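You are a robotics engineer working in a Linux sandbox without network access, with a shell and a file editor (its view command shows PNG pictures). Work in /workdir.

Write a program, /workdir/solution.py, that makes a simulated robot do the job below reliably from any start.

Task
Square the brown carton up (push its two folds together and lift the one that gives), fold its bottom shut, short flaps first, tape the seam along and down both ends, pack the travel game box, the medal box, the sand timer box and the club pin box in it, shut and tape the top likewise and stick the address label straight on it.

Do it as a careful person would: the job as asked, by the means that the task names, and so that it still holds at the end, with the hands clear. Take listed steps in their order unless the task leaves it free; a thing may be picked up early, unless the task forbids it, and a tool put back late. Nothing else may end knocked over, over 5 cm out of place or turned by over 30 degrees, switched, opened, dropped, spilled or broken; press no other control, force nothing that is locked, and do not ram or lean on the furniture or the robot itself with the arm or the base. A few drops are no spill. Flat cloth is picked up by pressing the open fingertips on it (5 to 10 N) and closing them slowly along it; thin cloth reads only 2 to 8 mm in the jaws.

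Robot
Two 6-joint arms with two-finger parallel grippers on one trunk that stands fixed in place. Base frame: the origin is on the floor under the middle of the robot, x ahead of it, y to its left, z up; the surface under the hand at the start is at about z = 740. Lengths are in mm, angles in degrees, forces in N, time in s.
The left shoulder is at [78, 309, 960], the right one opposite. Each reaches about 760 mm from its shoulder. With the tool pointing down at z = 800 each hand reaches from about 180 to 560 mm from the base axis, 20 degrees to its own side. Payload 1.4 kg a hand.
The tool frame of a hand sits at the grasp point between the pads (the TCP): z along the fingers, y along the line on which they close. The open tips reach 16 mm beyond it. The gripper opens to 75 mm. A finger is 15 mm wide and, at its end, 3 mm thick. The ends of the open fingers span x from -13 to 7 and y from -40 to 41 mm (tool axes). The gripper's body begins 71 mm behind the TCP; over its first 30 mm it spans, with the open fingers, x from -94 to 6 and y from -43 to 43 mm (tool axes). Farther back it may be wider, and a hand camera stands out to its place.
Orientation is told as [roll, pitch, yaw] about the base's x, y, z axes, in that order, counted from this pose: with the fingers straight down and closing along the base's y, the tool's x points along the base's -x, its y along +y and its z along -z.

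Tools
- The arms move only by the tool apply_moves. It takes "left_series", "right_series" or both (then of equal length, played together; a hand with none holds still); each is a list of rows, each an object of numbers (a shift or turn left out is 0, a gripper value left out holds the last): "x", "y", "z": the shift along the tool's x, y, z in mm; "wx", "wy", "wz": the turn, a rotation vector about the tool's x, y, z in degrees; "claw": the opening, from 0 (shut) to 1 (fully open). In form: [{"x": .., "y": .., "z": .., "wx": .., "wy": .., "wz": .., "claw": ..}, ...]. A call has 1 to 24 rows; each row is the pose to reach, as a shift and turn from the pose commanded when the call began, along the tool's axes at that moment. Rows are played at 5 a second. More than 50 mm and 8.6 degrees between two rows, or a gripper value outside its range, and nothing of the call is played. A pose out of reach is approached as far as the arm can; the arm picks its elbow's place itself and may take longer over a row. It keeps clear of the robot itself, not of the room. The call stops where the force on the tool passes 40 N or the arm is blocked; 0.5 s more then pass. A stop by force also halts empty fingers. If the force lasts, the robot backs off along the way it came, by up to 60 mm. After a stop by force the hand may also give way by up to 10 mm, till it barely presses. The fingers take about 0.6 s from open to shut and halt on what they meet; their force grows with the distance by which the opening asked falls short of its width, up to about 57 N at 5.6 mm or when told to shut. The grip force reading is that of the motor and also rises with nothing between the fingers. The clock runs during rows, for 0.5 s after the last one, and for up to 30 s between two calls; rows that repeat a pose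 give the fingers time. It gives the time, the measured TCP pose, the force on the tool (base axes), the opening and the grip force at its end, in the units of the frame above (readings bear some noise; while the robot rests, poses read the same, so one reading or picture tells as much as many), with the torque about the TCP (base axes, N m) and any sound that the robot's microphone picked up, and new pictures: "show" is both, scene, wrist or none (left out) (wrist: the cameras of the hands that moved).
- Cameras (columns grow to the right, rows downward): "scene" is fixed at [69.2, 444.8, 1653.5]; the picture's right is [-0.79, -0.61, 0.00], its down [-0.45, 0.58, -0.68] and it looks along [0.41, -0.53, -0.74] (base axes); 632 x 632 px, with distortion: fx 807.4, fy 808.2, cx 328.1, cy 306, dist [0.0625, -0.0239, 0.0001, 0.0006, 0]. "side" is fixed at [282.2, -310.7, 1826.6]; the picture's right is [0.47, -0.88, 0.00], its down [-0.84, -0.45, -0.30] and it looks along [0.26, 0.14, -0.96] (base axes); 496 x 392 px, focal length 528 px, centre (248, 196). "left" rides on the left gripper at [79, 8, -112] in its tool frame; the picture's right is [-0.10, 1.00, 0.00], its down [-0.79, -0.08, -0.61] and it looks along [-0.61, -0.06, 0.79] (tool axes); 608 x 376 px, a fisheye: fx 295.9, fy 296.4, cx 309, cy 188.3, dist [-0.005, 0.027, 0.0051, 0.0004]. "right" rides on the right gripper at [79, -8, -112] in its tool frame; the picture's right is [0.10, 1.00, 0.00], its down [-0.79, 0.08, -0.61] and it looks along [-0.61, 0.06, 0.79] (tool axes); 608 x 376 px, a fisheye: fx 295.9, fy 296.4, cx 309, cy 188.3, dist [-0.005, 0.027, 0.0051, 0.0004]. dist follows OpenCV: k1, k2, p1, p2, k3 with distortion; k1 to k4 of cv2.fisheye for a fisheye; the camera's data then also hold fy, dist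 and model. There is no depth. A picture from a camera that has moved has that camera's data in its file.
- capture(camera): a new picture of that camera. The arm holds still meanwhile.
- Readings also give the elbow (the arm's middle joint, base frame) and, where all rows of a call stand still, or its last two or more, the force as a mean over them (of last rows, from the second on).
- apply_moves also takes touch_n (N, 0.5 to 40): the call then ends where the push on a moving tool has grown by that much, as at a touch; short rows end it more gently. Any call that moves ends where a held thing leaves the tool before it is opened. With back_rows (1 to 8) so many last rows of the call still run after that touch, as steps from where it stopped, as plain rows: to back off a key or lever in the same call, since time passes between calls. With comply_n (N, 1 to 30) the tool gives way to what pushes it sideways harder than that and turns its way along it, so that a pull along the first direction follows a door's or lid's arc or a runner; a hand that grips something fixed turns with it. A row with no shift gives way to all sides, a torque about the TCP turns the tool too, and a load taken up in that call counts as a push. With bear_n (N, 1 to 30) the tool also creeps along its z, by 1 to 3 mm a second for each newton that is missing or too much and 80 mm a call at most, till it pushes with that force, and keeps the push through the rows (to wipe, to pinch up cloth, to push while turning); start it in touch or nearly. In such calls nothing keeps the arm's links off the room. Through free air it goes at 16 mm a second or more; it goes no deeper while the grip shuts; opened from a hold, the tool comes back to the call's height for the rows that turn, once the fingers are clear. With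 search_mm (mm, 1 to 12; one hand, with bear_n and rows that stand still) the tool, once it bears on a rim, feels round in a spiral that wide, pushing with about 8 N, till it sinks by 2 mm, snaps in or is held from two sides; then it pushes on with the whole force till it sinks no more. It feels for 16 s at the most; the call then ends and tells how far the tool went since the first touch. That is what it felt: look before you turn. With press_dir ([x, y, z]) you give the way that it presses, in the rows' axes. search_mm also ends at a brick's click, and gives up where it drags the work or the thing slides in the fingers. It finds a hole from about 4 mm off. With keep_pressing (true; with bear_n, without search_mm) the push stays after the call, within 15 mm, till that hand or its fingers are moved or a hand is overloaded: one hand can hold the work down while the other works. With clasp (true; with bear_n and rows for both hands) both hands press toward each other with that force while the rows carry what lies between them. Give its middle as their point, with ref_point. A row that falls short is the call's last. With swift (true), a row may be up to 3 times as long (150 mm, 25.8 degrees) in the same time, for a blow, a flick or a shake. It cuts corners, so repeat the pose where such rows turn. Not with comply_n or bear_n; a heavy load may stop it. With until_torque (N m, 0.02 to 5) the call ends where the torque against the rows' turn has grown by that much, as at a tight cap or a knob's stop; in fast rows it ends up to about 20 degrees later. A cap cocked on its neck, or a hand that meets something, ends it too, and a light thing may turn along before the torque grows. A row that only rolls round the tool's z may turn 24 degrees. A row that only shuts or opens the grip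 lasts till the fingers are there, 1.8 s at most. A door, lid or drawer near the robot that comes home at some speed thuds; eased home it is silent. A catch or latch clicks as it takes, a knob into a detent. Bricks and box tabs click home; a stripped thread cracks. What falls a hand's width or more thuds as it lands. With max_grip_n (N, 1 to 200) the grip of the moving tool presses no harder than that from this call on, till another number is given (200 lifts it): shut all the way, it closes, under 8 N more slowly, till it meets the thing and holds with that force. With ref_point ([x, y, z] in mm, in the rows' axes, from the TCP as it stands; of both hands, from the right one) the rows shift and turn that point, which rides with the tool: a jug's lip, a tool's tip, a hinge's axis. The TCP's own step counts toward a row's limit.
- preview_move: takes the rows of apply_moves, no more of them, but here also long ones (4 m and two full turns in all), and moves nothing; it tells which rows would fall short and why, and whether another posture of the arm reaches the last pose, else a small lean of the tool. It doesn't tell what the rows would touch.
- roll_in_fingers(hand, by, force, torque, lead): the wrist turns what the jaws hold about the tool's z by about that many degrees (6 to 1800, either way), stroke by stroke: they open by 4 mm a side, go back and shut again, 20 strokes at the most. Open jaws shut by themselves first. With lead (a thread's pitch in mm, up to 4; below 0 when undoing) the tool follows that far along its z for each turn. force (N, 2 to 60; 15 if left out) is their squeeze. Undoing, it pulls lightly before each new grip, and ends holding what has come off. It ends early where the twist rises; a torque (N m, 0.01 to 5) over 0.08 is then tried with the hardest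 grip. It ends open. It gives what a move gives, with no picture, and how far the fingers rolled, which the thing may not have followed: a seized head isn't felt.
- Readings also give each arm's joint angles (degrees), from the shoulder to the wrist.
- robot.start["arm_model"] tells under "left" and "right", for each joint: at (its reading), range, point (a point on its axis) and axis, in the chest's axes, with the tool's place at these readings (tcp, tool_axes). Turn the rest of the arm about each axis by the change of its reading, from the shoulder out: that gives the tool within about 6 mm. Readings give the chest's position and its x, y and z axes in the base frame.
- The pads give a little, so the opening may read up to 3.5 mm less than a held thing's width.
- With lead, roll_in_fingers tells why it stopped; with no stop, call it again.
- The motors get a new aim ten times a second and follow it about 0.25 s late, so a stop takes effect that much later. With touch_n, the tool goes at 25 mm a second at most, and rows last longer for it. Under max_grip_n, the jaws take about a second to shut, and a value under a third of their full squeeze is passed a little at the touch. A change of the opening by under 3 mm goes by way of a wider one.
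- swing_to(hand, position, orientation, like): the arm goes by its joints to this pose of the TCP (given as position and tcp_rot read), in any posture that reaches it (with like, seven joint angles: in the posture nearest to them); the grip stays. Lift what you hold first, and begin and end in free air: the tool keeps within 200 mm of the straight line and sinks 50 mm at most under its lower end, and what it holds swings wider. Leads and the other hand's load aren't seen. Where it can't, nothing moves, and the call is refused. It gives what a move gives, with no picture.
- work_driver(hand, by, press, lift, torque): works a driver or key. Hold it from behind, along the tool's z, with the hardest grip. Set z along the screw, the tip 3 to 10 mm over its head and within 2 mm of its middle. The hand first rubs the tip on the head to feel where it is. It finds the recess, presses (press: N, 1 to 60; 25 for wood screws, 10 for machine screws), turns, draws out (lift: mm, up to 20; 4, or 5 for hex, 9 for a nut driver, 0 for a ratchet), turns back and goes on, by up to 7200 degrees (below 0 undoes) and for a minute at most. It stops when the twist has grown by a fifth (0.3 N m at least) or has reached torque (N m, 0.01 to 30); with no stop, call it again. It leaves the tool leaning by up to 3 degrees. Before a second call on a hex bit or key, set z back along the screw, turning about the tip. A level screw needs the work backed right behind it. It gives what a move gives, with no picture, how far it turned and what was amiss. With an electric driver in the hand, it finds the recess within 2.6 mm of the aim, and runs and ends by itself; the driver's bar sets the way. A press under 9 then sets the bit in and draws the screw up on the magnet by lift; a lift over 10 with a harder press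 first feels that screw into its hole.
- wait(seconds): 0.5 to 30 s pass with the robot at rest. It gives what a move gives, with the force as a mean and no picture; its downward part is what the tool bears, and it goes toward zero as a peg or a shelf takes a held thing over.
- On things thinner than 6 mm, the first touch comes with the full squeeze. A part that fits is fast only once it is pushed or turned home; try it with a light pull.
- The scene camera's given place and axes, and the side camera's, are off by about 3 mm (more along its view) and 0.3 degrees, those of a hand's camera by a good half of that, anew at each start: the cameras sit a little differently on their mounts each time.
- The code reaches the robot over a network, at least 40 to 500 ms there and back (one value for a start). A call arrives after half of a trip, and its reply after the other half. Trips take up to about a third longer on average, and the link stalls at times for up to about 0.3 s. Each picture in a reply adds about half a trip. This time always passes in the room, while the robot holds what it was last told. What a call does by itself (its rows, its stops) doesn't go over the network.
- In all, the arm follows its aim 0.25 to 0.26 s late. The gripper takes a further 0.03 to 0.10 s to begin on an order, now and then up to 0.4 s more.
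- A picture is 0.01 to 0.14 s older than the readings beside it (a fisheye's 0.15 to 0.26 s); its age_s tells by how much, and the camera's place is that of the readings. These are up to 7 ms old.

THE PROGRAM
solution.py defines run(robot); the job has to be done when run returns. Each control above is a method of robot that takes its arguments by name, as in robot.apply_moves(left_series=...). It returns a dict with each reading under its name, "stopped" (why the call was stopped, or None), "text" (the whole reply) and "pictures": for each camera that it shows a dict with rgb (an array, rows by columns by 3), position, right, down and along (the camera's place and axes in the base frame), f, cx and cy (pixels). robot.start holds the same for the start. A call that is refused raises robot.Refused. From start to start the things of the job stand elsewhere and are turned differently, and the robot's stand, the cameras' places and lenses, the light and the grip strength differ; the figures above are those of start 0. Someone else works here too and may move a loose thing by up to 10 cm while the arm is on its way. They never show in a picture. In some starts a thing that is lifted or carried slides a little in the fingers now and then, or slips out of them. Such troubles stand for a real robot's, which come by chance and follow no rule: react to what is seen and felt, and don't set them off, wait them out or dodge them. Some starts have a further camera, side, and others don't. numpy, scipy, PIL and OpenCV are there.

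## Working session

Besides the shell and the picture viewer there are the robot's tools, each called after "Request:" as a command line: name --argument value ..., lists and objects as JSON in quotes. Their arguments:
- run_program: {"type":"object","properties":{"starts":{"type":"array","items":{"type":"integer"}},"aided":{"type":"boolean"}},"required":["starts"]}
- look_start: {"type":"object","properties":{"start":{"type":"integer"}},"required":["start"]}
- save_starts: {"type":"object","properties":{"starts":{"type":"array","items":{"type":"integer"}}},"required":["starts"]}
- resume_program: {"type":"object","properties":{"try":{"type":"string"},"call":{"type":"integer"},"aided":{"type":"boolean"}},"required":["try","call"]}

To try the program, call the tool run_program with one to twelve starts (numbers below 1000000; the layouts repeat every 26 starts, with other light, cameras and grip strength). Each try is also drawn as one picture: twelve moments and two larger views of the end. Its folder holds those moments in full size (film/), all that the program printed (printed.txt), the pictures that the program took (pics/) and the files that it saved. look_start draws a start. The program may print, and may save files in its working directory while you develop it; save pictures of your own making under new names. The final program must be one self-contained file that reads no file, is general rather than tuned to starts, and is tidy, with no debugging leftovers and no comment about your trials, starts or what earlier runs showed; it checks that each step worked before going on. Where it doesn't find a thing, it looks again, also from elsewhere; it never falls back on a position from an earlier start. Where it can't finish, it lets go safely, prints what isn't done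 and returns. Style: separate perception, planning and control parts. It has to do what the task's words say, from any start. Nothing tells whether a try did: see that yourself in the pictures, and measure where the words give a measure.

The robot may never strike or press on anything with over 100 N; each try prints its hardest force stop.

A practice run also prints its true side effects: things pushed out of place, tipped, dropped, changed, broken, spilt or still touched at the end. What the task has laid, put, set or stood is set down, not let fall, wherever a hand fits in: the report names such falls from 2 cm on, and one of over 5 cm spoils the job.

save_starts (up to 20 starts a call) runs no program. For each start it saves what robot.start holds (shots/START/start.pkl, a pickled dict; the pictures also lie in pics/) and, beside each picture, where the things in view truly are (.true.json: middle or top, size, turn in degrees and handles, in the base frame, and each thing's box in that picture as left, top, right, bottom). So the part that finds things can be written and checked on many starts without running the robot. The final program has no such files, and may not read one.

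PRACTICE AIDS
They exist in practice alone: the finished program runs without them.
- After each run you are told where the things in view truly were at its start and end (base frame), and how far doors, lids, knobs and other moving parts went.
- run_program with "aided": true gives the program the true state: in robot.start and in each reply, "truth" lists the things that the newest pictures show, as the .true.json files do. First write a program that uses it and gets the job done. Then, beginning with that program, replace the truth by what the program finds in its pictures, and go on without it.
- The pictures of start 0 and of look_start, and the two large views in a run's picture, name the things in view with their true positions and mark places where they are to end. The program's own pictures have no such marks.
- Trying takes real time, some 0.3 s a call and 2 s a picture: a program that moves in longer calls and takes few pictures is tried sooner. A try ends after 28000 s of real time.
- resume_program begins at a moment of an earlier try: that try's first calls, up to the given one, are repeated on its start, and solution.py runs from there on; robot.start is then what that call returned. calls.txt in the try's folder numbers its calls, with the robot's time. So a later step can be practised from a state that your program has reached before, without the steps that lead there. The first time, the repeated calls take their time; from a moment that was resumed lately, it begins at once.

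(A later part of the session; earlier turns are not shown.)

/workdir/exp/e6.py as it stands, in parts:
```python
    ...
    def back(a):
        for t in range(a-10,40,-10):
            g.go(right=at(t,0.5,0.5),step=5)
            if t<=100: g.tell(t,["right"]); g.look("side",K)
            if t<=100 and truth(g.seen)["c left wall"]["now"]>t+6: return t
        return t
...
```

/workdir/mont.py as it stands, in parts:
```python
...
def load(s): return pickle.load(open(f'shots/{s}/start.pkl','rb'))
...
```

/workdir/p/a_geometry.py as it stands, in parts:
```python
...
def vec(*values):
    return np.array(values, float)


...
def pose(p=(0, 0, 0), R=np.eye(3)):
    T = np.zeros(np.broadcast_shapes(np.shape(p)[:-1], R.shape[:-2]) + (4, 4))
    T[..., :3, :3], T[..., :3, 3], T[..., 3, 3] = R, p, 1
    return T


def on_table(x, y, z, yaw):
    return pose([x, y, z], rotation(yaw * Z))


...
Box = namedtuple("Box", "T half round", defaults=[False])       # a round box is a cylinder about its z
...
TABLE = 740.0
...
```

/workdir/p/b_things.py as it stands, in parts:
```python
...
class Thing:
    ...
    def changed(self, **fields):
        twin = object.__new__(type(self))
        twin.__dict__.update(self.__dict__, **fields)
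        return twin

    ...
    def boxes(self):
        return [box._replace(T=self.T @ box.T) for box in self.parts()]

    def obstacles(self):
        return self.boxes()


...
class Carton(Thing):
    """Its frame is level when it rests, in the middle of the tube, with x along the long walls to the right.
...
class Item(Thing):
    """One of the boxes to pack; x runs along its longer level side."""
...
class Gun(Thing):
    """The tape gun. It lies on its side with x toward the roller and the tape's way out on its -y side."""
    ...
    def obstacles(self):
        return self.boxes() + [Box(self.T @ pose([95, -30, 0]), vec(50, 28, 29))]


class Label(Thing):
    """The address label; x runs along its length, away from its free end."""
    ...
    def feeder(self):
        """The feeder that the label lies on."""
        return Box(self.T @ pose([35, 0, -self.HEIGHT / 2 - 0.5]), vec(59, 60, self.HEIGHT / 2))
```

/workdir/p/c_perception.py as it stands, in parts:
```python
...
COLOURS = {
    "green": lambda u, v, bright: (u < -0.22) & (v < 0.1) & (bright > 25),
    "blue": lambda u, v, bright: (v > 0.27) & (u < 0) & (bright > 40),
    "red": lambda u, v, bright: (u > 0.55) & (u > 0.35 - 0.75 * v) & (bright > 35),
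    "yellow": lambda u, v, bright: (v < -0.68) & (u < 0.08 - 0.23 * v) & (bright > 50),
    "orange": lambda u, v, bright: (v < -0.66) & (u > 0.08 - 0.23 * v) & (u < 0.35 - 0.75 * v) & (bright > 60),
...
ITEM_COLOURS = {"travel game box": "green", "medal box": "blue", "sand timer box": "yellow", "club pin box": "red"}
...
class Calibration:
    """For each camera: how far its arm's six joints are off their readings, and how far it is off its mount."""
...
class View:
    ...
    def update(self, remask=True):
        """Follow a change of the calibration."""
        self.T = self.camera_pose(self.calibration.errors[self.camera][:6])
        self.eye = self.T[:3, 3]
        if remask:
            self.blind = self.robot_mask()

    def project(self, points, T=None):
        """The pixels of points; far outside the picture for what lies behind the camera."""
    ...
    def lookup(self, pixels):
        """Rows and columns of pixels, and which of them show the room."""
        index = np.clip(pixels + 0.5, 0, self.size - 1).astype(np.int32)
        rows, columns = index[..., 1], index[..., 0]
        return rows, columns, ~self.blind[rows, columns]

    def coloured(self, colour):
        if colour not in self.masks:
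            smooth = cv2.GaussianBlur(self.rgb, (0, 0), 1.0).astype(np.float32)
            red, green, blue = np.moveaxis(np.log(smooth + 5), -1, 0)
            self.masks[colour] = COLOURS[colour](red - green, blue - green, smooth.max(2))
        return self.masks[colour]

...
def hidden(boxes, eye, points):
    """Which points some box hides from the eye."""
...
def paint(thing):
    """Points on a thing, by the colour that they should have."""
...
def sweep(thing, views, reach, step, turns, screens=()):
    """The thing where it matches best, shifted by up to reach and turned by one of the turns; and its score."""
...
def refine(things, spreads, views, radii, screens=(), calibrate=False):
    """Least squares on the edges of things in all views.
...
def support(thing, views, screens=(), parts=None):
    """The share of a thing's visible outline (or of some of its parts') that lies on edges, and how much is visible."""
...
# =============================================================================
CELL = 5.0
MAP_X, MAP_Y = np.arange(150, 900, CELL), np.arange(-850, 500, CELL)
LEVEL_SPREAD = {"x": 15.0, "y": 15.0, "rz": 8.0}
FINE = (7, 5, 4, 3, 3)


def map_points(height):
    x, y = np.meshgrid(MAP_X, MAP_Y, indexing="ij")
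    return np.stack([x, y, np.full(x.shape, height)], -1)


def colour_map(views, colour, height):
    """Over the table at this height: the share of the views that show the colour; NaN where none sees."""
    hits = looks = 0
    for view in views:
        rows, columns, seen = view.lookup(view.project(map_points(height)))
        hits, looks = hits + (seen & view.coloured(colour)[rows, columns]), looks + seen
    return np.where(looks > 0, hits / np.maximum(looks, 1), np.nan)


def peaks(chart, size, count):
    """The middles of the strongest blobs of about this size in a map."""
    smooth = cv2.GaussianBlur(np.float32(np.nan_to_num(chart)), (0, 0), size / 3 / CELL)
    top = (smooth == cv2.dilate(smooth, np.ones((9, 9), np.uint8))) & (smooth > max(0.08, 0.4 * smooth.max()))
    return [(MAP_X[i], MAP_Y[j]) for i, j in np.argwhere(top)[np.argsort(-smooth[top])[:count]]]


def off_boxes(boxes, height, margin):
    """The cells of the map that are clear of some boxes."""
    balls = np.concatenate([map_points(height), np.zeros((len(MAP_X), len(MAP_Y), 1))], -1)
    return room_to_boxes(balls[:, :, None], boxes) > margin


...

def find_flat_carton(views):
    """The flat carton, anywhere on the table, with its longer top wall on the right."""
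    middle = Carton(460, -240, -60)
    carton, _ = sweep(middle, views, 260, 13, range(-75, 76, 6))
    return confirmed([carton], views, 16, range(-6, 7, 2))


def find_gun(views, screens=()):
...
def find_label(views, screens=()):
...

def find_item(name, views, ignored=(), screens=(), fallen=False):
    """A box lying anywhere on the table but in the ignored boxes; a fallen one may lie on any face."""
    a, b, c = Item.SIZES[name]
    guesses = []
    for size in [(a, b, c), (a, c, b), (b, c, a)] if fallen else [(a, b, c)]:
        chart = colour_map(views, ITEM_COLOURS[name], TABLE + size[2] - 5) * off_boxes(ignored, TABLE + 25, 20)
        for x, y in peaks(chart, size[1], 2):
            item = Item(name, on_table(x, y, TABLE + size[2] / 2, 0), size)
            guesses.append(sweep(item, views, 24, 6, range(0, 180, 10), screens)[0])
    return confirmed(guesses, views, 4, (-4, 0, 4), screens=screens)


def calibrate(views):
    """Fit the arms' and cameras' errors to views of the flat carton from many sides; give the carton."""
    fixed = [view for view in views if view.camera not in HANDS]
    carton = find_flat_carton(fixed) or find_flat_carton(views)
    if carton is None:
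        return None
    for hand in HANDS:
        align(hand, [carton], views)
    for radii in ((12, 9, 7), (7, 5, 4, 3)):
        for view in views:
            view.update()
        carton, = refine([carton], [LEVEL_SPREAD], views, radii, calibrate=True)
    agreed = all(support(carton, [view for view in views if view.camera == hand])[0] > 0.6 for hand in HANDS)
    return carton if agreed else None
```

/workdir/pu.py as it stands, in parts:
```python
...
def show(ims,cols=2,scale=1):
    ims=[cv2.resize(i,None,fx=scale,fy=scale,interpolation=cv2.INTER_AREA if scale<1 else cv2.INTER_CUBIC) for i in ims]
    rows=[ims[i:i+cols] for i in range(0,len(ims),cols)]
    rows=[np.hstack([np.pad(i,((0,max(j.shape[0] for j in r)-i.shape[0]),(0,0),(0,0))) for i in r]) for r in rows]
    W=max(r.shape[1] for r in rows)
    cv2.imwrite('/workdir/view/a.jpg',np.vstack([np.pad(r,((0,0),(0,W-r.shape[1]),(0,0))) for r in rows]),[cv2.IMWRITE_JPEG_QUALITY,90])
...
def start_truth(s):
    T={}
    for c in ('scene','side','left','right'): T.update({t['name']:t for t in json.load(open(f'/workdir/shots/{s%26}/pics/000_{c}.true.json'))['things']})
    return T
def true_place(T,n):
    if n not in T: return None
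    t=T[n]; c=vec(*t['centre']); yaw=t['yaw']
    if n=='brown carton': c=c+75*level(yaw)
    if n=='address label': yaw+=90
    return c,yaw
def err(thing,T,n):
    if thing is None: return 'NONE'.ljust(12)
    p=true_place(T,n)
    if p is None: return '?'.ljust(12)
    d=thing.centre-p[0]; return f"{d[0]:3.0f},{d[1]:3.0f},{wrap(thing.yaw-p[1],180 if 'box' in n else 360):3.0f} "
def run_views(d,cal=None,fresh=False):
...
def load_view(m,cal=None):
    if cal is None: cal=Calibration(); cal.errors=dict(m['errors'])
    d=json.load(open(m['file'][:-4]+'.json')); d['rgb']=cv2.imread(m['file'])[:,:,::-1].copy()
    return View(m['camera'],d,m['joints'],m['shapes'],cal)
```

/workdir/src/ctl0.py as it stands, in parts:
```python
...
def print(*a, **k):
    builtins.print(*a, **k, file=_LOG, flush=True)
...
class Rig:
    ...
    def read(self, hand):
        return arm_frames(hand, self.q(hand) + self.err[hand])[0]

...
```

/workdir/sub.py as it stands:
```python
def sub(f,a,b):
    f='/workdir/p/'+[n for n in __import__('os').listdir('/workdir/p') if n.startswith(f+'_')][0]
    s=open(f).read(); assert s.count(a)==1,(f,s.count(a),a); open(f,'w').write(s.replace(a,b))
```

```bash
cd /workdir && for e in 19 22 23 24 25 27 29 30; do echo "#### e$e"; cat exp/e$e.py; done
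```

```text
#### e19
def run(robot):
    g = Rig(robot, state=(26,105))
    KEY=["bottom flap"]
    K0=Kpose(387,-153,-90,90,866)
    Ks=[Kpose(387+33*s,-153-17*s,-90+40*s,90,880) for s in np.linspace(0,1,6)]
    K=Kpose(420,-170,-50,90,866)
    res=search("right",[(apply(k,[114,0,0]),[(k,vec(113.5,126,78.5))]) for k in (K0,K)],top=1); say("pivot",res); RR=res[0][3]
    def L(K,f=0,off=0): return two_tip(K,90,-28,f=f,off=off)
    def R(K,f=0,off=0): return tip(apply(K,[113.5+off,0,0]),RR[:,2],x=RR[:,0],point=vec(-1,0,17),force=-K[:3,0]*f)
    g.go(**{h:shifted(g.aim[h].T,[0,SIDE[h]*100,20]) for h in HANDS})
    g.joints(left=L(K0,0,50).T,right=R(K0,0,50).T,claw={"left":1})
    g.go(left=[L(K0,0,2),L(K0,5)],right=[R(K0,0,2),R(K0,5)],step=8,hold=1)
    g.go(left=[L(k,5) for k in Ks+[K]],right=[R(k,5) for k in Ks+[K]],step=10,hold=1); g.tell("down")
    g.go(left=[L(K,0),L(K,0,40)],right=[R(K,0),R(K,0,40)],step=8); g.look("side",KEY)
    W={"right":"front","left":"back"}
    d=-K[:3,0]; n=flap_pt(K,"front",-1,0,0)[1]
    O={"right":axes(n*sin(55)-Z*cos(55),y=d),"left":None}
    res=search("left",[(flap_pt(K,"back",-1,a,r,off=o)[0]+d*15,Kboxes(K,{("left",-1):90,("right",-1):90,("back",-1):a})) for a,r,o in ((0,-12,3),(0,58,3),(0,58,20),(45,58,0),(90,58,0))],top=4); say("far",res); O["left"]=res[0][3]
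    AL={"right":0,"left":15}
    def moved(A,h): return Aim(shifted(A.T,d*AL[h]),A.force,A.point*[1,0,1] if h=="right" else A.point)
    def both(P,a,s=1,off=0):
        B="left" if P=="right" else "right"
        A=push_flap(K,W[P],-1,a,O[P],r=58,torque=400*s,off=off,drag=0.15)
        n=flap_pt(K,W[P],-1,0,0)[1]
        return {P:moved(A,P),B:moved(back_wall(K,W[B],-1,O[B],max(0,0.8*A.force@n),off=off),B)}
    def seq(ws,**k): g.go(**{h:[w[h] for w in ws] for h in HANDS},**k)
    w=both("right",0,0,25)
    BX=Kboxes(K,{("left",-1):90,("right",-1):90})+STUFF19+GUN19
    travel(g,"right",w["right"].T,BX,1); travel(g,"left",w["left"].T,BX,0)
    for P in ("right","left"):
        seq([both(P,0,0,18)],hold=1); g.tell("pre")
        seq([both(P,0,0),both(P,3,0.6)],step=8,hold=1); g.tell("on"); g.look("side",KEY)
        a0=10
        for top in (20,45,70,90):
            seq([both(P,a) for a in range(a0,top+1,5)],step=10,hold=1); g.tell(f"top {top}"); g.look("side",KEY)
            a0=top
        seq([both(P,a,0) for a in range(top,19,-10)]+[both(P,0,0,18)],step=15,hold=1); g.look("side",KEY)
#### e22
def run(robot):
    g = Rig(robot, state=(32,113))
    KEY=["bottom flap"]
    K=Kpose(420,-170,-50,90,866)
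    W={"right":"front","left":"back"}
    d=-K[:3,0]; n=flap_pt(K,"front",-1,0,0)[1]
    O={h:g.aim[h].T[:3,:3] for h in HANDS}
    def moved(A,h): return Aim(A.T,A.force,A.point*[1,0,1] if h=="right" else A.point)
    def both(P,a,s=1,off=0):
        B="left" if P=="right" else "right"
        A=push_flap(K,W[P],-1,a,O[P],r=61,torque=430*s,off=off,drag=0.0)
        n=flap_pt(K,W[P],-1,0,0)[1]
        return {P:moved(A,P),B:moved(back_wall(K,W[B],-1,O[B],max(0,0.9*A.force@n),off=off,h=-12 if B=="left" else 25),B)}
    def seq(ws,**k): g.go(**{h:[w[h] for w in ws] for h in HANDS},**k)
    bias={h:np.zeros(3) for h in HANDS}
    def servo(w,gain=0.7):
        seq([{h:Aim(shifted(A.T,bias[h]),A.force,A.point) for h,A in w.items()}],step=8)
        e={h:apply(A.T,A.point)-apply(g.read(h),A.point) for h,A in w.items()}
        for h in w: bias[h]+=gain*e[h]
        print(g.n,*[f"{h[0]} e{e[h]} F{g.force(h)}" for h in HANDS])
        return e
    for P in ("left","right"):
        for h in HANDS: bias[h][:]=0
        servo(both(P,0,0,18)); servo(both(P,0,0,4))
        servo(both(P,3,0.5)); 
        a=8
        for i in range(20):
            e=servo(both(P,a,min(1,0.5+a/30)))[P]
            lag=e@flap_pt(K,W[P],-1,a,0)[1]
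            if i%3==0: g.look("side",KEY)
            if a>=90: break
            if lag<6: a=min(90,a+(7 if a<20 else 11))
        g.wait(10); g.look("side",KEY)
        seq([both(P,a,0) for a in range(90,19,-10)]+[both(P,0,0,18)],step=15,hold=1); g.look("side",KEY)
    g.go(right=shifted(g.aim["right"].T,[0,-100,20]),left=shifted(g.aim["left"].T,[30,30,60]))
    BX=Kboxes(K,{("left",-1):90,("right",-1):90,("back",-1):50,("front",-1):50})+STUFF19+GUN19
    Hd=lambda z,f=0: tip(apply(K,[-75,0,0])*[1,1,0]+Z*z,-d*sin(45)-Z*cos(45),y=n,force=(0,0,-f),point=vec(0,0,17))
    if joint_margin("left",Hd(985).T)<3: n=-n
    travel(g,"left",Hd(990).T,BX,1); g.look("side",KEY)
    g.go(left=[Hd(965,1),Hd(950,4),Hd(922,8)],step=8,hold=1); g.tell("hold",["left"]); g.look("side",KEY)
    g.go(left=Hd(922,13),step=8,hold=1); g.tell("hold",["left"]); g.look("side",KEY); g.look("left")
    G=pose([414,-586,769],turn(Z,10))
    H=grasp(30,-55,gz=-3)
    travel(g,"right",shifted(G@H,80*Z),BX,0.7); g.tell("at gun")
    g.go(right=G@H,step=15,hold=2)
    g.grip("right",0); g.tell("shut",["right"])
    g.load["right"]=(4.2,apply(inv(H),[20,0,0]))
    g.go(right=shifted(G@H,200*Z),step=25)
    g.look("side",KEY+["gun"]); g.look("scene",["gun"]); g.look("right")
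#### e23
C0=(420,-172); PSI=129.5; TOP=920.5
H=grasp(30,-55,gz=-3); P=apply(inv(H),ROLLER); D=level(PSI)
def roll_at(s,z,lean,f=(0,0)):
    return Aim(gun(C0,PSI,s,z,lean)@H,D*f[0]+Z*f[1],P)
def tapes(g): print([t for t in g.seen.get("truth",[]) if "tape" in t["name"] and "gun" not in t["name"]])
def run(robot):
    g = Rig(robot, state=(33,171))
    KEY=["bottom flap","gun"]
    g.load["right"]=(4.2,apply(inv(H),[20,0,0]))
    K=Kpose(420,-172,-50,90,866)
    for s,z in ((-170,868),(-126,868),(-126,920),(-100,933),(0,933),(113,933),(126,868)):
        print(s,z,[int(joint_margin("right",roll_at(s,z,l).T)) for l in range(-30,91,15)])
    BX=Kboxes(K,{(w,-1):90 for w in WALLS})+STUFF19
    travel(g,"right",roll_at(-165,868,0).T,BX,held=placed(inv(H),GUN_BALLS)); g.tell("pre",["right"])
    g.look("scene",KEY)
    g.go(right=[roll_at(-130,868,0),roll_at(-126,868,0,(5,0))],step=8,hold=2); g.tell("press"); g.look("scene",KEY); tapes(g)
    g.go(right=[roll_at(-126,895,0,(5,1))],step=6,hold=1); g.tell("up"); g.look("scene",KEY); tapes(g)
    g.go(right=[roll_at(-126,TOP,0,(5,1))]+[roll_at(-113.5-12.5*cos(a),TOP+12.5*sin(a),0,(5*cos(a)+sin(a),-6*sin(a))) for a in (30,60,90)],step=6,hold=1); g.tell("corner"); g.look("scene",KEY); tapes(g)
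    g.go(right=[roll_at(-70,TOP+12.5,10,(1,-8))],step=6,hold=1); g.tell("top"); g.look("scene",KEY); tapes(g)
    g.go(right=[roll_at(-20,TOP+12.5,10,(1,-8))],step=6,hold=1); g.tell("top"); g.look("scene",KEY); tapes(g); g.look("side"); g.look("left"); g.look("right")
#### e24
C0=(420,-172); PSI=129.5; TOP=920.5
H=grasp(30,-55,gz=-3); P=apply(inv(H),ROLLER); D=level(PSI); N=np.cross(Z,D)
def roll_at(s,z,lean,f=(0,0)):
    return Aim(gun(C0,PSI,s,z,lean)@H,D*f[0]+Z*f[1],P)
def tapes(g): print([t for t in g.seen.get("truth",[]) if "tape" in t["name"] and "gun" not in t["name"]])
def run(robot):
    g = Rig(robot, state=(34,177))
    KEY=["bottom flap"]
    g.load["right"]=(4.2,apply(inv(H),[20,0,0]))
    K=Kpose(420,-172,-50,90,866)
    g.go(right=[roll_at(-126,TOP-8,0,(4,1)),roll_at(-126,TOP+5,0,(0,1)),roll_at(-124,TOP+24,0,(0,1))],step=6,hold=1); g.tell("corner"); g.look("scene",KEY)
    g.go(right=[roll_at(-100,TOP+24,0,(1,0)),roll_at(-95,TOP+12.5,0,(1,0)),roll_at(-95,TOP+12.5,0,(1,-6))],step=6,hold=1); g.tell("top"); g.look("scene",KEY); tapes(g)
    g.go(right=[roll_at(-50,TOP+12.5,0,(1,-6))],step=6,hold=1); g.tell("top"); g.look("scene",KEY); tapes(g)
    g.go(right=[roll_at(20,TOP+12.5,-5,(1,-6))],step=6,hold=1); g.tell("top"); g.look("scene",KEY); tapes(g); g.look("side"); g.look("left"); g.look("right")
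    A=g.aim["left"]
    g.go(left=[Aim(A.T),Aim(shifted(A.T,Z*30+D*30))],step=8); g.look("scene",KEY); g.wait(10); g.look("scene",KEY)
#### e25
C0=(420,-172); PSI=129.5; TOP=920.5
H=grasp(30,-55,gz=-3); P=apply(inv(H),ROLLER); D=level(PSI); N=np.cross(D,Z)
def roll_at(s,z,lean,f=(0,0)):
    return Aim(gun(C0,PSI,s,z,lean)@H,D*f[0]+Z*f[1],P)
def tapes(g): print([t for t in g.seen.get("truth",[]) if "tape" in t["name"] and "gun" not in t["name"]])
def run(robot):
    g = Rig(robot, state=(35,192))
    KEY=["bottom flap"]
    g.load["right"]=(4.2,apply(inv(H),[20,0,0]))
    K=Kpose(420,-172,-50,90,866)
    BX=Kboxes(K,{(w,-1):90 for w in WALLS})+STUFF19
    L=lambda z,f=0,n=52: tip(vec(*C0,z)+D*0+N*n,[-0.16,-0.93,-0.34],x=[-0.76,0.34,-0.56],point=vec(4,0,17),force=-Z*f)
    travel(g,"left",shifted(L(945).T,[10,70,0]),BX+[(pose([430,-185,1050]),vec(50,50,130))],0)
    g.go(right=[roll_at(100,TOP+12.5,5,(1,-6))],step=6,hold=1); g.tell("top"); g.look("scene",KEY)
    g.go(left=[L(940),L(TOP),L(TOP,9)],step=8,hold=1); g.tell("hold")
    g.go(right=[roll_at(100,TOP+12.5,45,(0,-4)),roll_at(102,TOP+12.5,45,(0,0)),roll_at(110,TOP+16,45),roll_at(132,TOP+12,45),roll_at(132,TOP-15,45)],step=6,spin=4,hold=1); g.tell("corner"); g.look("scene",KEY)
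    g.go(right=[roll_at(126,TOP-15,45),roll_at(126,TOP-15,45,(-3,0))],step=6,hold=1); g.tell("wall"); g.look("scene",KEY)
    g.go(right=[roll_at(126,TOP-70,45,(-3,-1))],step=6,hold=1); g.tell("down"); g.look("scene",KEY)
    for lean in (35,25,15):
        B=vec(131,-27,0); G=gun(C0,PSI,126,TOP-70,lean); over=max(0,113.5-(apply(G,B)-vec(*C0,0))@D)
        g.go(right=[roll_at(126+over,TOP-70,lean,(-3,0))],step=6,spin=3,hold=1); g.tell(f"lean {lean}"); g.look("scene",KEY)
    g.go(right=[roll_at(170,TOP-75,15,(0,0))],step=6,hold=1); g.tell("off"); g.look("scene",KEY); g.look("side"); g.look("right")
#### e27
C0=(420,-172); PSI=129.5; TOP=920.5
H=grasp(30,-55,gz=-3); P=apply(inv(H),ROLLER); D=level(PSI); N=np.cross(D,Z)
def roll_at(s,z,lean,f=(0,0)):
    return Aim(gun(C0,PSI,s,z,lean)@H,D*f[0]+Z*f[1],P)
def tapes(g): print([t for t in g.seen.get("truth",[]) if "tape" in t["name"] and "gun" not in t["name"]])
def run(robot):
    g = Rig(robot, state=(38,211))
    g.load["right"]=(4.2,apply(inv(H),[20,0,0]))
    K=Kpose(420,-172,-50,90,866)
    A=g.aim["left"]; g.go(left=Aim(A.T,-15*Z,A.point),step=8)
    def at(s,z,lean,f=(0,0)):
        g.go(right=roll_at(s,TOP+z,lean,f),step=6,spin=4)
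        G=g.read("right")@inv(H); p=apply(G,ROLLER)-vec(*C0,TOP); F=g.force("right")
        print(g.n,(s,z,lean),"->",vec(p@D,p@N,p[2]),f"lean {math.degrees(math.atan2(-G[:3,0]@D,-G[2,0])):.0f}",vec(F@D,F[2]))
    at(126,-15,50); at(126,-15,50,(-4,0)); at(126,-15,50,(-5.5,0))
    for z in (-30,-45,-60): at(126,z,50,(-5.5,-1))
    g.look("scene",["flap"])
    for lean in (45,40,35,30,25,20,15,10): at(126+max(0,37-lean)*0.35,-60,lean,(-5.5,0))
    g.look("scene",["flap"])
    at(140,-60,10); at(175,-60,15); at(175,60,15)
    g.go(left=[Aim(A.T),shifted(A.T,Z*25),shifted(A.T,vec(-20,120,40))],step=15)
    BX=Kboxes(K,{(w,-1):90 for w in WALLS})+STUFF19
    G=pose([414,-586,769],turn(Z,10))
    travel(g,"right",shifted(G@H,80*Z),BX,held=placed(inv(H),GUN_BALLS))
    g.go(right=shifted(G@H,3*Z),step=10,hold=1); g.load["right"]=None; g.go(right=G@H); g.grip("right",0.7); g.go(right=shifted(G@H,90*Z),step=20)
    g.look("scene",["gun"])
    travel(g,"left",viewpoint("left",vec(*C0,930)+D*260,vec(*C0,890)+D*113)[1],BX); g.look("left")
    travel(g,"right",viewpoint("right",vec(*C0,990)-D*200-N*100,vec(*C0,900)-D*113)[1],BX+GUN19); g.look("right")
#### e29
def run(robot):
    g = Rig(robot)
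    BX=STUFF19[:4]+[(pose([561,70,777]),vec(59,60,38))]+STUFF19[5:]+GUN19
    def L(p,az,pitch,s,f=0): return tip(p,level(az)*cos(pitch)-Z*sin(pitch),y=s*Z,force=-Z*f,point=vec(-2,0,16))
    for pitch in (0,10,20,30):
        print(pitch,[(int(joint_margin("left",L((x,y,815),0,pitch,s).T))) for x,y in ((494,70),(520,200),(640,70),(540,-40)) for s in (1,-1)],
          [int(boxes_distance(np.vstack([placed(L((494,70,815),0,pitch,s).T,hand_balls("left",20)),solve_arms("left",L((494,70,815),0,pitch,s).T)[1]])[None],BX[:4]+TRUNK)[0]) for s in (1,-1)])
    S=1;PI=20
    travel(g,"right",viewpoint("right",(470,-170,860),(490,70,815),floor=800)[1],BX,1)
    travel(g,"left",L((455,70,819),0,PI,S).T,BX,0.3); g.tell("pre",["left"]); g.look("right",["label"]); g.look("left")
    g.go(left=L((494,70,815),0,PI,S),step=8,hold=2); g.tell("in",["left"]); g.look("right",["label"])
    g.grip("left",0); g.tell("shut",["left"]); g.look("right",["label"]); g.look("left")
    g.go(left=L((490,70,835),0,PI,S),step=5,hold=2); g.tell("up",["left"]); g.look("right",["label"])
    g.go(left=L((470,70,860),0,PI,S),step=5,hold=2); g.tell("up",["left"]); g.look("right",["label"])
    g.go(left=L((440,70,900),0,PI,S),step=8,hold=2); g.tell("up",["left"]); g.look("right",["label"]); g.look("left")
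#### e30
def run(robot):
    g = Rig(robot,state=(41,16))
    BX=STUFF19+GUN19+[(pose([385,-260,746]),vec(125,185,7))]
    def L(p,az,pitch,s=1,f=0): return tip(p,level(az)*cos(pitch)-Z*sin(pitch),y=s*Z,force=-Z*f,point=vec(-2,0,16))
    az=-60; d=level(az); p=vec(440,-230,752); K=["label"]
    R=lambda s,z,f=0,n=0: tip(p+d*s+Z*z+level(az+90)*n,[0.3,0.5,-0.8],x=[-1,0,0],force=-Z*f,point=vec(0,0,17))
    travel(g,"right",R(60,50).T,BX,0)
    travel(g,"left",L(p+Z*70,az,35).T,BX); g.look("right",K)
    g.go(left=L(p+Z*40-d*5,az,35),step=6,hold=1); g.look("right",K)
    g.go(left=L(p+Z*8,az,35),step=6,hold=1); g.tell("down",["left"]); g.look("right",K)
    g.go(right=[R(60,5),R(60,0,5)],step=8,hold=2); g.tell("press"); g.look("right",K)
    g.grip("left",0.12); g.look("right",K)
    g.go(left=L(p+Z*10-d*35,az,35),step=5,hold=1); g.tell("out"); g.look("right",K)
    g.go(left=L(p+Z*60-d*80,az,35),step=15,hold=1); g.look("right",K)
    g.go(right=[R(60,0),R(60,30)],step=8); g.look("right",K)
    g.go(right=[R(40,5),R(40,0,4),R(-8,0,4),R(-8,0),R(-8,40)],step=8); g.look("right",K); g.look("side",K); g.look("left")
```

View /workdir/start0/pics/000_scene.png

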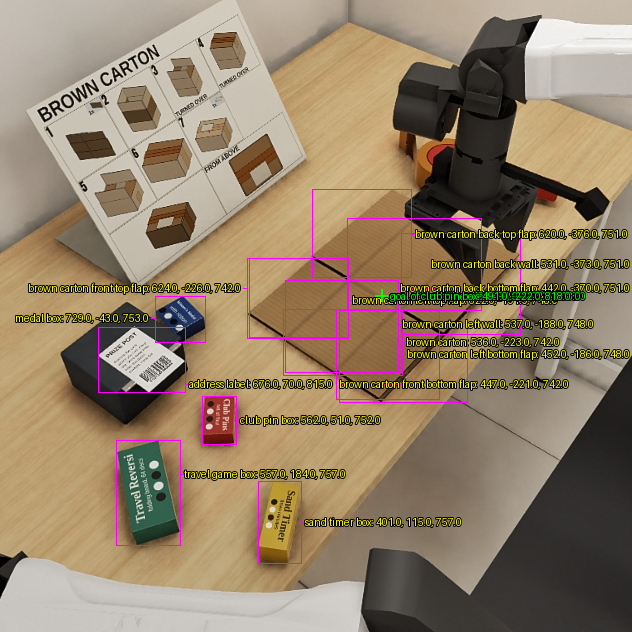

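```bash
cd /workdir && cat > t_lay.py <<'EOF'
exec(open('pu.py').read())
T=start_truth(0)
for n,t in T.items(): print(n,{k:v for k,v in t.items() if k not in('box','name')})
for s in range(26):
    T=start_truth(s)
    print(s,*[(lambda p:'   ?   ' if p is None else f"{p[0][0]:4.0f},{p[0][1]:4.0f},{p[1]:4.0f} |")(true_place(T,n)) for n in ['brown carton',*Item.SIZES,'address label']],[ (n,T[n]['centre']) for n in T if 'gun' in n])
EOF
timeout 100 python3 t_lay.py
```

```text
brown carton {'centre': [536.0, -223.0, 742.0], 'size': [220.0, 101.0, 4.0], 'yaw': -92.0, 'tilt': 0, 'foot_top_z': [740.0, 743.0]}
travel game box {'centre': [557.0, 184.0, 757.0], 'size': [115.0, 52.0, 34.0], 'yaw': -33.0, 'tilt': 0, 'foot_top_z': [740.0, 774.0]}
brown carton inside {'top': [491.0, -222.0, 818.0], 'size': [208.0, 138.0], 'yaw': -92.0}
medal box {'centre': [729.0, -43.0, 753.0], 'size': [56.0, 50.0, 26.0], 'yaw': 168.0, 'tilt': 0, 'foot_top_z': [740.0, 766.0]}
sand timer box {'centre': [401.0, 115.0, 757.0], 'size': [85.0, 34.0, 34.0], 'yaw': 119.0, 'tilt': 0, 'foot_top_z': [740.0, 774.0]}
club pin box {'centre': [562.0, 51.0, 752.0], 'size': [60.0, 40.0, 24.0], 'yaw': 130.0, 'tilt': 0, 'foot_top_z': [740.0, 764.0]}
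address label {'centre': [676.0, 70.0, 815.0], 'size': [64.0, 96.0, 0.0], 'yaw': -90.0, 'tilt': 0, 'foot_top_z': [814.0, 816.0]}
brown carton left bottom flap {'centre': [452.0, -186.0, 748.0], 'handles': [[421.0, -209.0, 749.0]], 'moves': 'turns', 'axis': [-0.03, -1.0, 0.03], 'pivot': [490.0, -187.0, 748.0], 'now': 0.0, 'shut_open': [90.0, 0.0]}
brown carton front bottom flap {'centre': [447.0, -221.0, 742.0], 'handles': [[418.0, -184.0, 742.0]], 'moves': 'turns', 'axis': [0.03, 1.0, 0.0], 'pivot': [485.0, -222.0, 742.0], 'now': 0.0, 'shut_open': [90.0, 0.0]}
brown carton back bottom flap {'centre': [442.0, -370.0, 751.0], 'handles': [[411.0, -405.0, 751.0]], 'moves': 'turns', 'axis': [-0.03, -1.0, 0.0], 'pivot': [480.0, -372.0, 751.0], 'now': 0.0, 'shut_open': [90.0, 0.0]}
brown carton left wall {'centre': [537.0, -188.0, 748.0], 'moves': 'turns', 'axis': [-1.0, 0.03, 0.0], 'pivot': [534.0, -263.0, 749.0], 'now': 2.0, 'shut_open': [90.0, 0.0]}
brown carton back wall {'centre': [531.0, -373.0, 751.0], 'moves': 'turns', 'axis': [-1.0, 0.03, 0.0], 'pivot': [527.0, -483.0, 749.0], 'now': 178.0, 'shut_open': [90.0, 0.0]}
brown carton left top flap {'centre': [622.0, -191.0, 748.0], 'handles': [[651.0, -192.0, 748.0]], 'moves': 'turns', 'axis': [0.03, 1.0, -0.03], 'pivot': [583.0, -190.0, 748.0], 'now': 0.0, 'shut_open': [90.0, 0.0]}
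brown carton front top flap {'centre': [624.0, -226.0, 742.0], 'handles': [[654.0, -227.0, 742.0]], 'moves': 'turns', 'axis': [-0.03, -1.0, 0.0], 'pivot': [586.0, -225.0, 742.0], 'now': 0.0, 'shut_open': [90.0, 0.0]}
brown carton back top flap {'centre': [620.0, -376.0, 751.0], 'handles': [[649.0, -377.0, 751.0]], 'moves': 'turns', 'axis': [0.03, 1.0, 0.0], 'pivot': [581.0, -375.0, 751.0], 'now': 0.0, 'shut_open': [90.0, 0.0]}
0  533,-298, -92 |  557, 184, -33 |  729, -43, 168 |  401, 115, 119 |  562,  51, 130 |  676,  70,   0 | []
1  361,-263, -89 |  500, 101,-171 |  473, 218,-105 |  291, 223,  99 |  322,  82,-174 |  611, 100,   2 | []
2  385,-242, -88 |  379,  27, -18 |  262,  83,-108 |  281, 183, 102 |  408, 209,  37 |  557,  58,  23 | []
3  454,-189, -91 |  476,  76,  94 |  374,  46, -87 |  500, 250, -27 |  374, 148, -85 |  574,  48,  26 | []
4  495,-218,  -9 |  501, 105, -81 |  407,   8, -93 |  375, 100, -91 |  328, -12, -16 |  589,  47,   3 | []
5  525,-186, -78 |  551, 203,  91 |  464,  95, -61 |  533, 319,   4 |  369, 214, -44 |  647, 187,   8 | []
6  445,-252,-101 |  531,  16, -95 |  450,  52, -78 |  372, 162,  75 |  537, 144,  99 |  625, 115,  16 | []
7  411,-194, -88 |  480,  95,  79 |  358,  73,  84 |  367, 286,  18 |  350, 208,-100 |  570, 241, -14 | []
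8  444,-133, -50 |  483, 118,  23 |  525, 246, 132 |  353, 319, 139 |  285, 226, 174 |  610, 114,  -2 | []
9  535,-260, -90 |  584, 148,  73 |  542,  43, -10 |  426, 167, -89 |  405, -28,-140 |  676,  70,   0 | []
10  491,-333, -74 |  527, -18, -80 |  678,-156,-158 |  355, 165,-100 |  404,  36, -37 |  624, -24,  19 | []
11  485,-210, -90 |  506,  54, 152 |  658, -40,-140 |  354, 153,-110 |  526, 227, -94 |  626, 120,   0 | []
12  440,-278, -75 |  465,  37,-105 |  557, 198,-170 |  412, 163, -64 |  350, -14, -39 |  667,  47,  23 | []
13  476,-303,-101 |  415, -30,-149 |  535,  20, 107 |  400, 150,-129 |  293, -10, -94 |  568, 154,  -5 | []
14  435,-210, -90 |  530, 232, 179 |  467,  23, 122 |  414, 152, -31 |  294,  83,-119 |  576, 120,   0 | []
15  477,-289, -86 |  585, -20, 167 |  698, -82,-157 |  432, -21,  49 |  422, 196,  91 |  635, 153,  10 | []
16  405,-251, -79 |  465,  44, -99 |  434, 210, 133 |  391,  41,  86 |  306,  90,  20 |  560, 149,   8 | []
17  496,-333, -77 |  538, -31, -86 |  439,   6,-177 |  490, 120,  35 |  371,-101,   2 |  640,  64,  21 | [('red tape gun', [504.0, -619.0, 769.0])]
18  531,-318, -73 |  467, -25, -80 |  383,-106,  -8 |  366,  21,  56 |  426, 141, -32 |  556,   9,  13 | []
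19  385,-260, -90 |  277,   9,-129 |  562, -93, -63 |  274, 145, 165 |  452, 147,-104 |  526,  70,   0 | []
20    ?     509,  54,-117 |  363,   6, -92 |  468, 196,  33 |  365,  96,  31 |  630, 114,  -3 | []
21  422,-310, -83 |  451,  80, -75 |  383, -56, -71 |  330,  70, -37 |  302, -48, -82 |  565, -61, -22 | []
22  421,-269, -49 |  446,  70, -97 |  318, 102,  91 |  431, 244,   8 |  319,   0, 170 |  556, 108, -12 | []
23  518,-244, -21 |  519,  80, -95 |  400,   9,-128 |  513, 303,  62 |  398, 109,  -1 |  625, 213, -31 | [('red tape gun', [500.0, -486.0, 769.0])]
24  435,-181,-102 |  534,  97, -93 |  440,  73, 121 |  399, 254, -26 |  534, 317,   9 |  637, 157,  20 | []
25  515,-229, -70 |  454, 104, -75 |  372, 259, -18 |  314, 122,-166 |  611,  44,-176 |  577, 176, -16 | []
```

```bash
cd /workdir && cat > t_s.py <<'EOF'
exec(open('pu.py').read())
out={}
for s in (26,27,30,33,36,47,48,51):
    M=run_views(f'044_start{s}'); cal=Calibration(); V=[load_view(m,cal) for m in M]
    c=calibrate(V); g=find_gun(V); l=find_label(V)
    out[s]=dict(err=cal.errors,own=[v.own_error for v in V],c=c.T,g=g.T,l=l.T)
pickle.dump(out,open('cache44.pkl','wb'))
EOF
timeout 300 python3 t_s.py; cat >> pu.py <<'EOF'
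def cached44(s):
    o=pickle.load(open('/workdir/cache44.pkl','rb'))[s]; M=run_views(f'044_start{s}'); cal=Calibration(); cal.errors=o['err']; V=[load_view(m,cal) for m in M]
    for v,e in zip(V,o['own']): v.own_error=e; v.update()
    return V,Carton(0,0,0).changed(T=o['c']),Gun(o['g']),Label(o['l'])
EOF
cat > t_s2.py <<'EOF'
exec(open('pu.py').read())
ims=[]
for s,n in ((26,'medal box'),(36,'medal box'),(27,'club pin box'),(33,'club pin box')):
    V,c,g,l=cached44(s); p,yaw=true_place(start_truth(s),n); it=Item(n,on_table(*p,yaw)); scr=[l.feeder()]
    ch=colour_map(V,ITEM_COLOURS[n],p[2]+8)
    i,j=int((p[0]-150)/5),int((p[1]+850)/5)
    print(s,n,p,'chart',np.nanmean(ch[i-3:i+4,j-3:j+4]),peaks(ch*off_boxes(g.obstacles(),TABLE+25,20),45,3),support(refine([it],[LEVEL_SPREAD],V,FINE,scr)[0],V,scr))
    for v in V:
        u=v.project(p[None])[0].astype(int); r,cc,seen=v.lookup(u)
        im=np.pad(v.rgb[:,:,::-1],((40,40),(40,40),(0,0)))[r:r+80,cc:cc+80].copy()
        if not seen: im=im//3
        else: im[:6]=255*v.coloured(ITEM_COLOURS[n])[r,cc]
        ims.append(im)
show(ims,12,1.2)
EOF
timeout 200 python3 t_s2.py
```

```text
26 medal box [729. -43. 753.] chart 0.33333333333333337 [(np.float64(705.0), np.float64(-50.0))] (np.float64(0.8044692737430168), np.int64(179))
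36 medal box [ 678. -156.  753.] chart 0.5306122448979591 [(np.float64(670.0), np.float64(-165.0))] (np.float64(0.9182389937106918), np.int64(159))
27 club pin box [322.  82. 752.] chart 0.5342565597667638 [(np.float64(315.0), np.float64(75.0)), (np.float64(475.0), np.float64(-675.0)), (np.float64(610.0), np.float64(-680.0))] (np.float64(0.634453781512605), np.int64(238))
33 club pin box [350. 208. 752.] chart 0.4775510204081634 [(np.float64(340.0), np.float64(185.0)), (np.float64(440.0), np.float64(-555.0)), (np.float64(615.0), np.float64(-555.0))] (np.float64(0.7571428571428571), np.int64(140))
```

View /workdir/view/a.jpg

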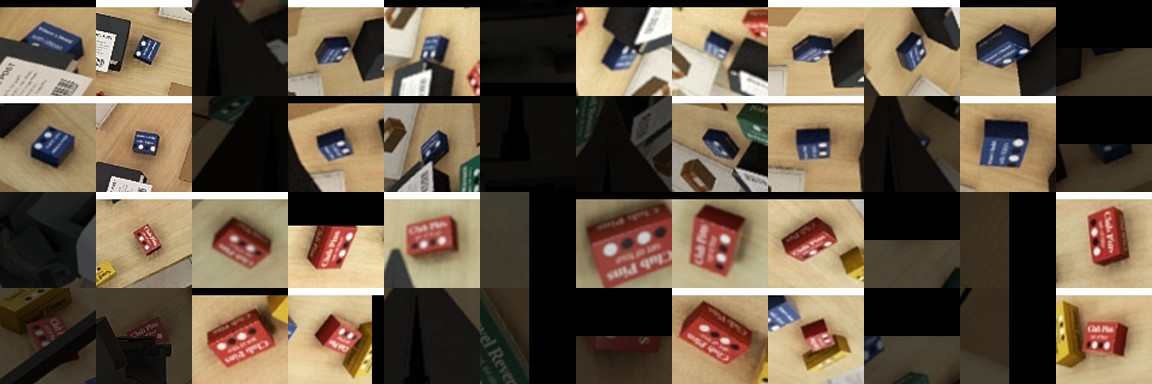

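```bash
cd /workdir && cat > ed.py <<'EOF'
from sub import sub
sub('c','''            self.masks[colour] = COLOURS[colour](red - green, blue - green, smooth.max(2))
''','''            mask = np.uint8(COLOURS[colour](red - green, blue - green, smooth.max(2)))
            self.masks[colour] = cv2.morphologyEx(mask, cv2.MORPH_CLOSE, np.ones((7, 7), np.uint8)) > 0
''')
sub('c','"blue": lambda u, v, bright: (v > 0.27) & (u < 0) & (bright > 40),','"blue": lambda u, v, bright: (v > 0.24) & (u < 0) & (bright > 25),')
sub('c','''def colour_map(views, colour, height):
    """Over the table at this height: the share of the views that show the colour; NaN where none sees."""
    hits = looks = 0
    for view in views:
        rows, columns, seen = view.lookup(view.project(map_points(height)))
''','''def colour_map(views, colour, height, screens=()):
    """Over the table at this height: the share of the views that show the colour; NaN where none sees."""
    hits = looks = 0
    points = map_points(height)
    for view in views:
        rows, columns, seen = view.lookup(view.project(points))
        if screens:
            seen[seen] = ~hidden([box._replace(half=box.half + 5, round=False) for box in screens], view.eye, points[seen])
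''')
s=open('p/c_perception.py').read()
a=s.index('def off_boxes'); b=s.index('def find_flat_carton')
s=s[:a]+'''def tint(thing, views, screens=()):
    """The share of the visible spots on a thing that have its colours."""
    hits = looks = 0
    for view, (colour, points) in itertools.product(views, paint(thing).items()):
        rows, columns, seen = view.lookup(view.project(points))
        if screens:
            seen &= ~hidden(screens, view.eye, points)
        hits, looks = hits + (seen & view.coloured(colour)[rows, columns]).sum(), looks + seen.sum()
    return hits / max(looks, 1)


def confirmed(guesses, views, reach, turns, spread=LEVEL_SPREAD, screens=()):
    """The best match near the guesses, refined; None if the views do not bear it out."""
    matches = sorted((sweep(guess, views, reach, 4, turns, screens) for guess in guesses), key=lambda match: -match[1])
    for match, _ in matches:
        thing, = refine([match], [spread], views, FINE, screens)
        share, visible = support(thing, views, screens)
        if share > 0.5 and visible > 15 and tint(thing, views, screens) > 0.5:
            return thing
    return None


'''+s[b:]
a=s.index('def find_item'); b=s.index('def calibrate')
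s=s[:a]+'''def find_item(name, views, screens=(), fallen=False):
    """A box lying anywhere on the table; a fallen one may lie on any face."""
    a, b, c = Item.SIZES[name]
    guesses = []
    for size in [(a, b, c), (a, c, b), (b, c, a)] if fallen else [(a, b, c)]:
        for x, y in peaks(colour_map(views, ITEM_COLOURS[name], TABLE + size[2] - 10, screens), size[1], 2):
            item = Item(name, on_table(x, y, TABLE + size[2] / 2, 0), size)
            guesses.append(sweep(item, views, 30, 6, range(0, 180, 10), screens)[0])
    return confirmed(guesses, views, 4, (-4, 0, 4), screens=screens)


def find_table(views, screens):
    """The table's front edge, where its top is bare, and what stands at its back."""
    share = colour_map(views, "brown", TABLE, screens)
    bare = cv2.morphologyEx(np.uint8(~(share < 0.6)), cv2.MORPH_OPEN, np.ones((3, 3), np.uint8)) > 0
    ahead = (MAP_Y > -550) & (MAP_Y < 250)
    edge = MAP_X[np.argmax((share[:, ahead] > 0.5).sum(1) > 1.5 * (share[:, ahead] < 0.5).sum(1) + 10)]
    standing = cv2.morphologyEx(np.uint8(cv2.blur(np.float32(share < 0.3), (5, 5)) > 0.6), cv2.MORPH_OPEN,
                                np.ones((9, 9), np.uint8)) * (MAP_X > edge + 200)[:, None]
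    walls = []
    for first in range(0, len(MAP_Y), 10):
        rows = standing[:, first:first + 10].any(1)
        if rows.any():
            walls.append(Box(pose([MAP_X[rows.argmax()] + 150, MAP_Y[first] + 22.5, TABLE]), vec(155, 30, 260)))
    return Table(edge, bare, walls)


'''+s[b:]
open('p/c_perception.py','w').write(s)
sub('c','CELL = 5.0\nMAP_X, MAP_Y = np.arange(150, 900, CELL), np.arange(-850, 500, CELL)\n','')
open('p/b_things.py','a').write('''CELL = 5.0
MAP_X, MAP_Y = np.arange(150, 900, CELL), np.arange(-850, 500, CELL)


class Table(namedtuple("Table", "edge bare walls")):
    """The x of the front edge, a map of the top (true where nothing unknown is), and boxes round what stands there."""

    def holds(self, points):
        """Whether the table is bare under each set of points."""
        i = np.clip((points[..., 0] - MAP_X[0]) / CELL, 0, len(MAP_X) - 1).astype(int)
        j = np.clip((points[..., 1] - MAP_Y[0]) / CELL, 0, len(MAP_Y) - 1).astype(int)
        return (self.bare[i, j] & (points[..., 0] > self.edge)).all(-1)


''')
EOF
python3 ed.py; cat > t_s2.py <<'EOF'
exec(open('pu.py').read())
ims=[]
for s in (26,27,30,33,36,47,48,51):
    V,c,g,l=cached44(s); T=start_truth(s); scr=[l.feeder(),*g.obstacles()]
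    t0=time.time(); its=[find_item(n,V,scr) for n in Item.SIZES]; t1=time.time()
    print(s,*[err(i,T,n) for i,n in zip(its,Item.SIZES)],[f"{support(i,V,scr)[0]:.2f}/{tint(i,V,scr):.2f}" for i in its if i],f"{t1-t0:.1f}")
    its=[i for i in its if i]
    scr+=[b for t in its+[c] for b in t.boxes()]
    tb=find_table(V,scr); print('   edge',tb.edge,f"{time.time()-t1:.1f}")
    sh=colour_map(V,'brown',TABLE,scr); im=np.uint8(np.stack([np.where(np.isnan(sh),200,0),np.nan_to_num(sh)*255,tb.bare*255],-1))
    for w in tb.walls: cv2.rectangle(im,(int((w.T[1,3]-30+850)/5),int((w.T[0,3]-155-150)/5)),(int((w.T[1,3]+30+850)/5),149),(255,255,255),1)
    im[int((tb.edge-150)/5)]=(255,0,255)
    ims.append(im[::-1,::-1].copy())
show(ims,3,1.5)
EOF
timeout 300 python3 t_s2.py
```

```text
26   3, -5, -1  NONE           4, -4,  0    0, -6, -0  ['0.69/0.74', '0.76/0.90', '0.76/0.82'] 3.6
   edge 340.0 0.9
27   4, -6, -1    3, -8,  1    6, -6, -0    5, -5, -1  ['0.72/0.91', '0.74/0.72', '0.82/0.81', '0.85/0.79'] 3.2
   edge 250.0 0.8
30   4, -5, -0    5, -4,  0    6, -5,  0    5, -4, -0  ['0.85/0.69', '0.85/0.80', '0.83/0.83', '0.89/0.99'] 3.8
   edge 250.0 0.9
33  -4, -3, -0   -2, -2,  0   -3, -6,  1   -3, -4, -0  ['0.75/0.88', '0.79/0.77', '0.59/0.74', '0.71/0.81'] 3.6
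   edge 245.0 0.8
36   2, -6, -0    1, -6,  1    4, -4,  0    3, -6,  0  ['0.89/0.87', '0.90/0.60', '0.81/0.90', '0.92/0.96'] 3.3
   edge 295.0 0.8
47   1,  2,  1    6,  2,  2    3,  1,  1    5,  2,  1  ['0.69/0.79', '0.81/0.75', '0.69/0.83', '0.80/0.84'] 3.2
   edge 250.0 0.8
48  -0, -3,  0    2, -2, -1   -0, -4,  0   -1, -2, -1  ['0.75/0.88', '0.78/0.78', '0.75/0.86', '0.84/0.87'] 3.6
   edge 200.0 0.8
51  -2, -4, -1   -1, -4, -1   -2, -4,  0   -4, -4, -2  ['0.90/0.90', '0.83/0.79', '0.75/0.99', '0.86/0.79'] 3.1
   edge 245.0 0.8
```

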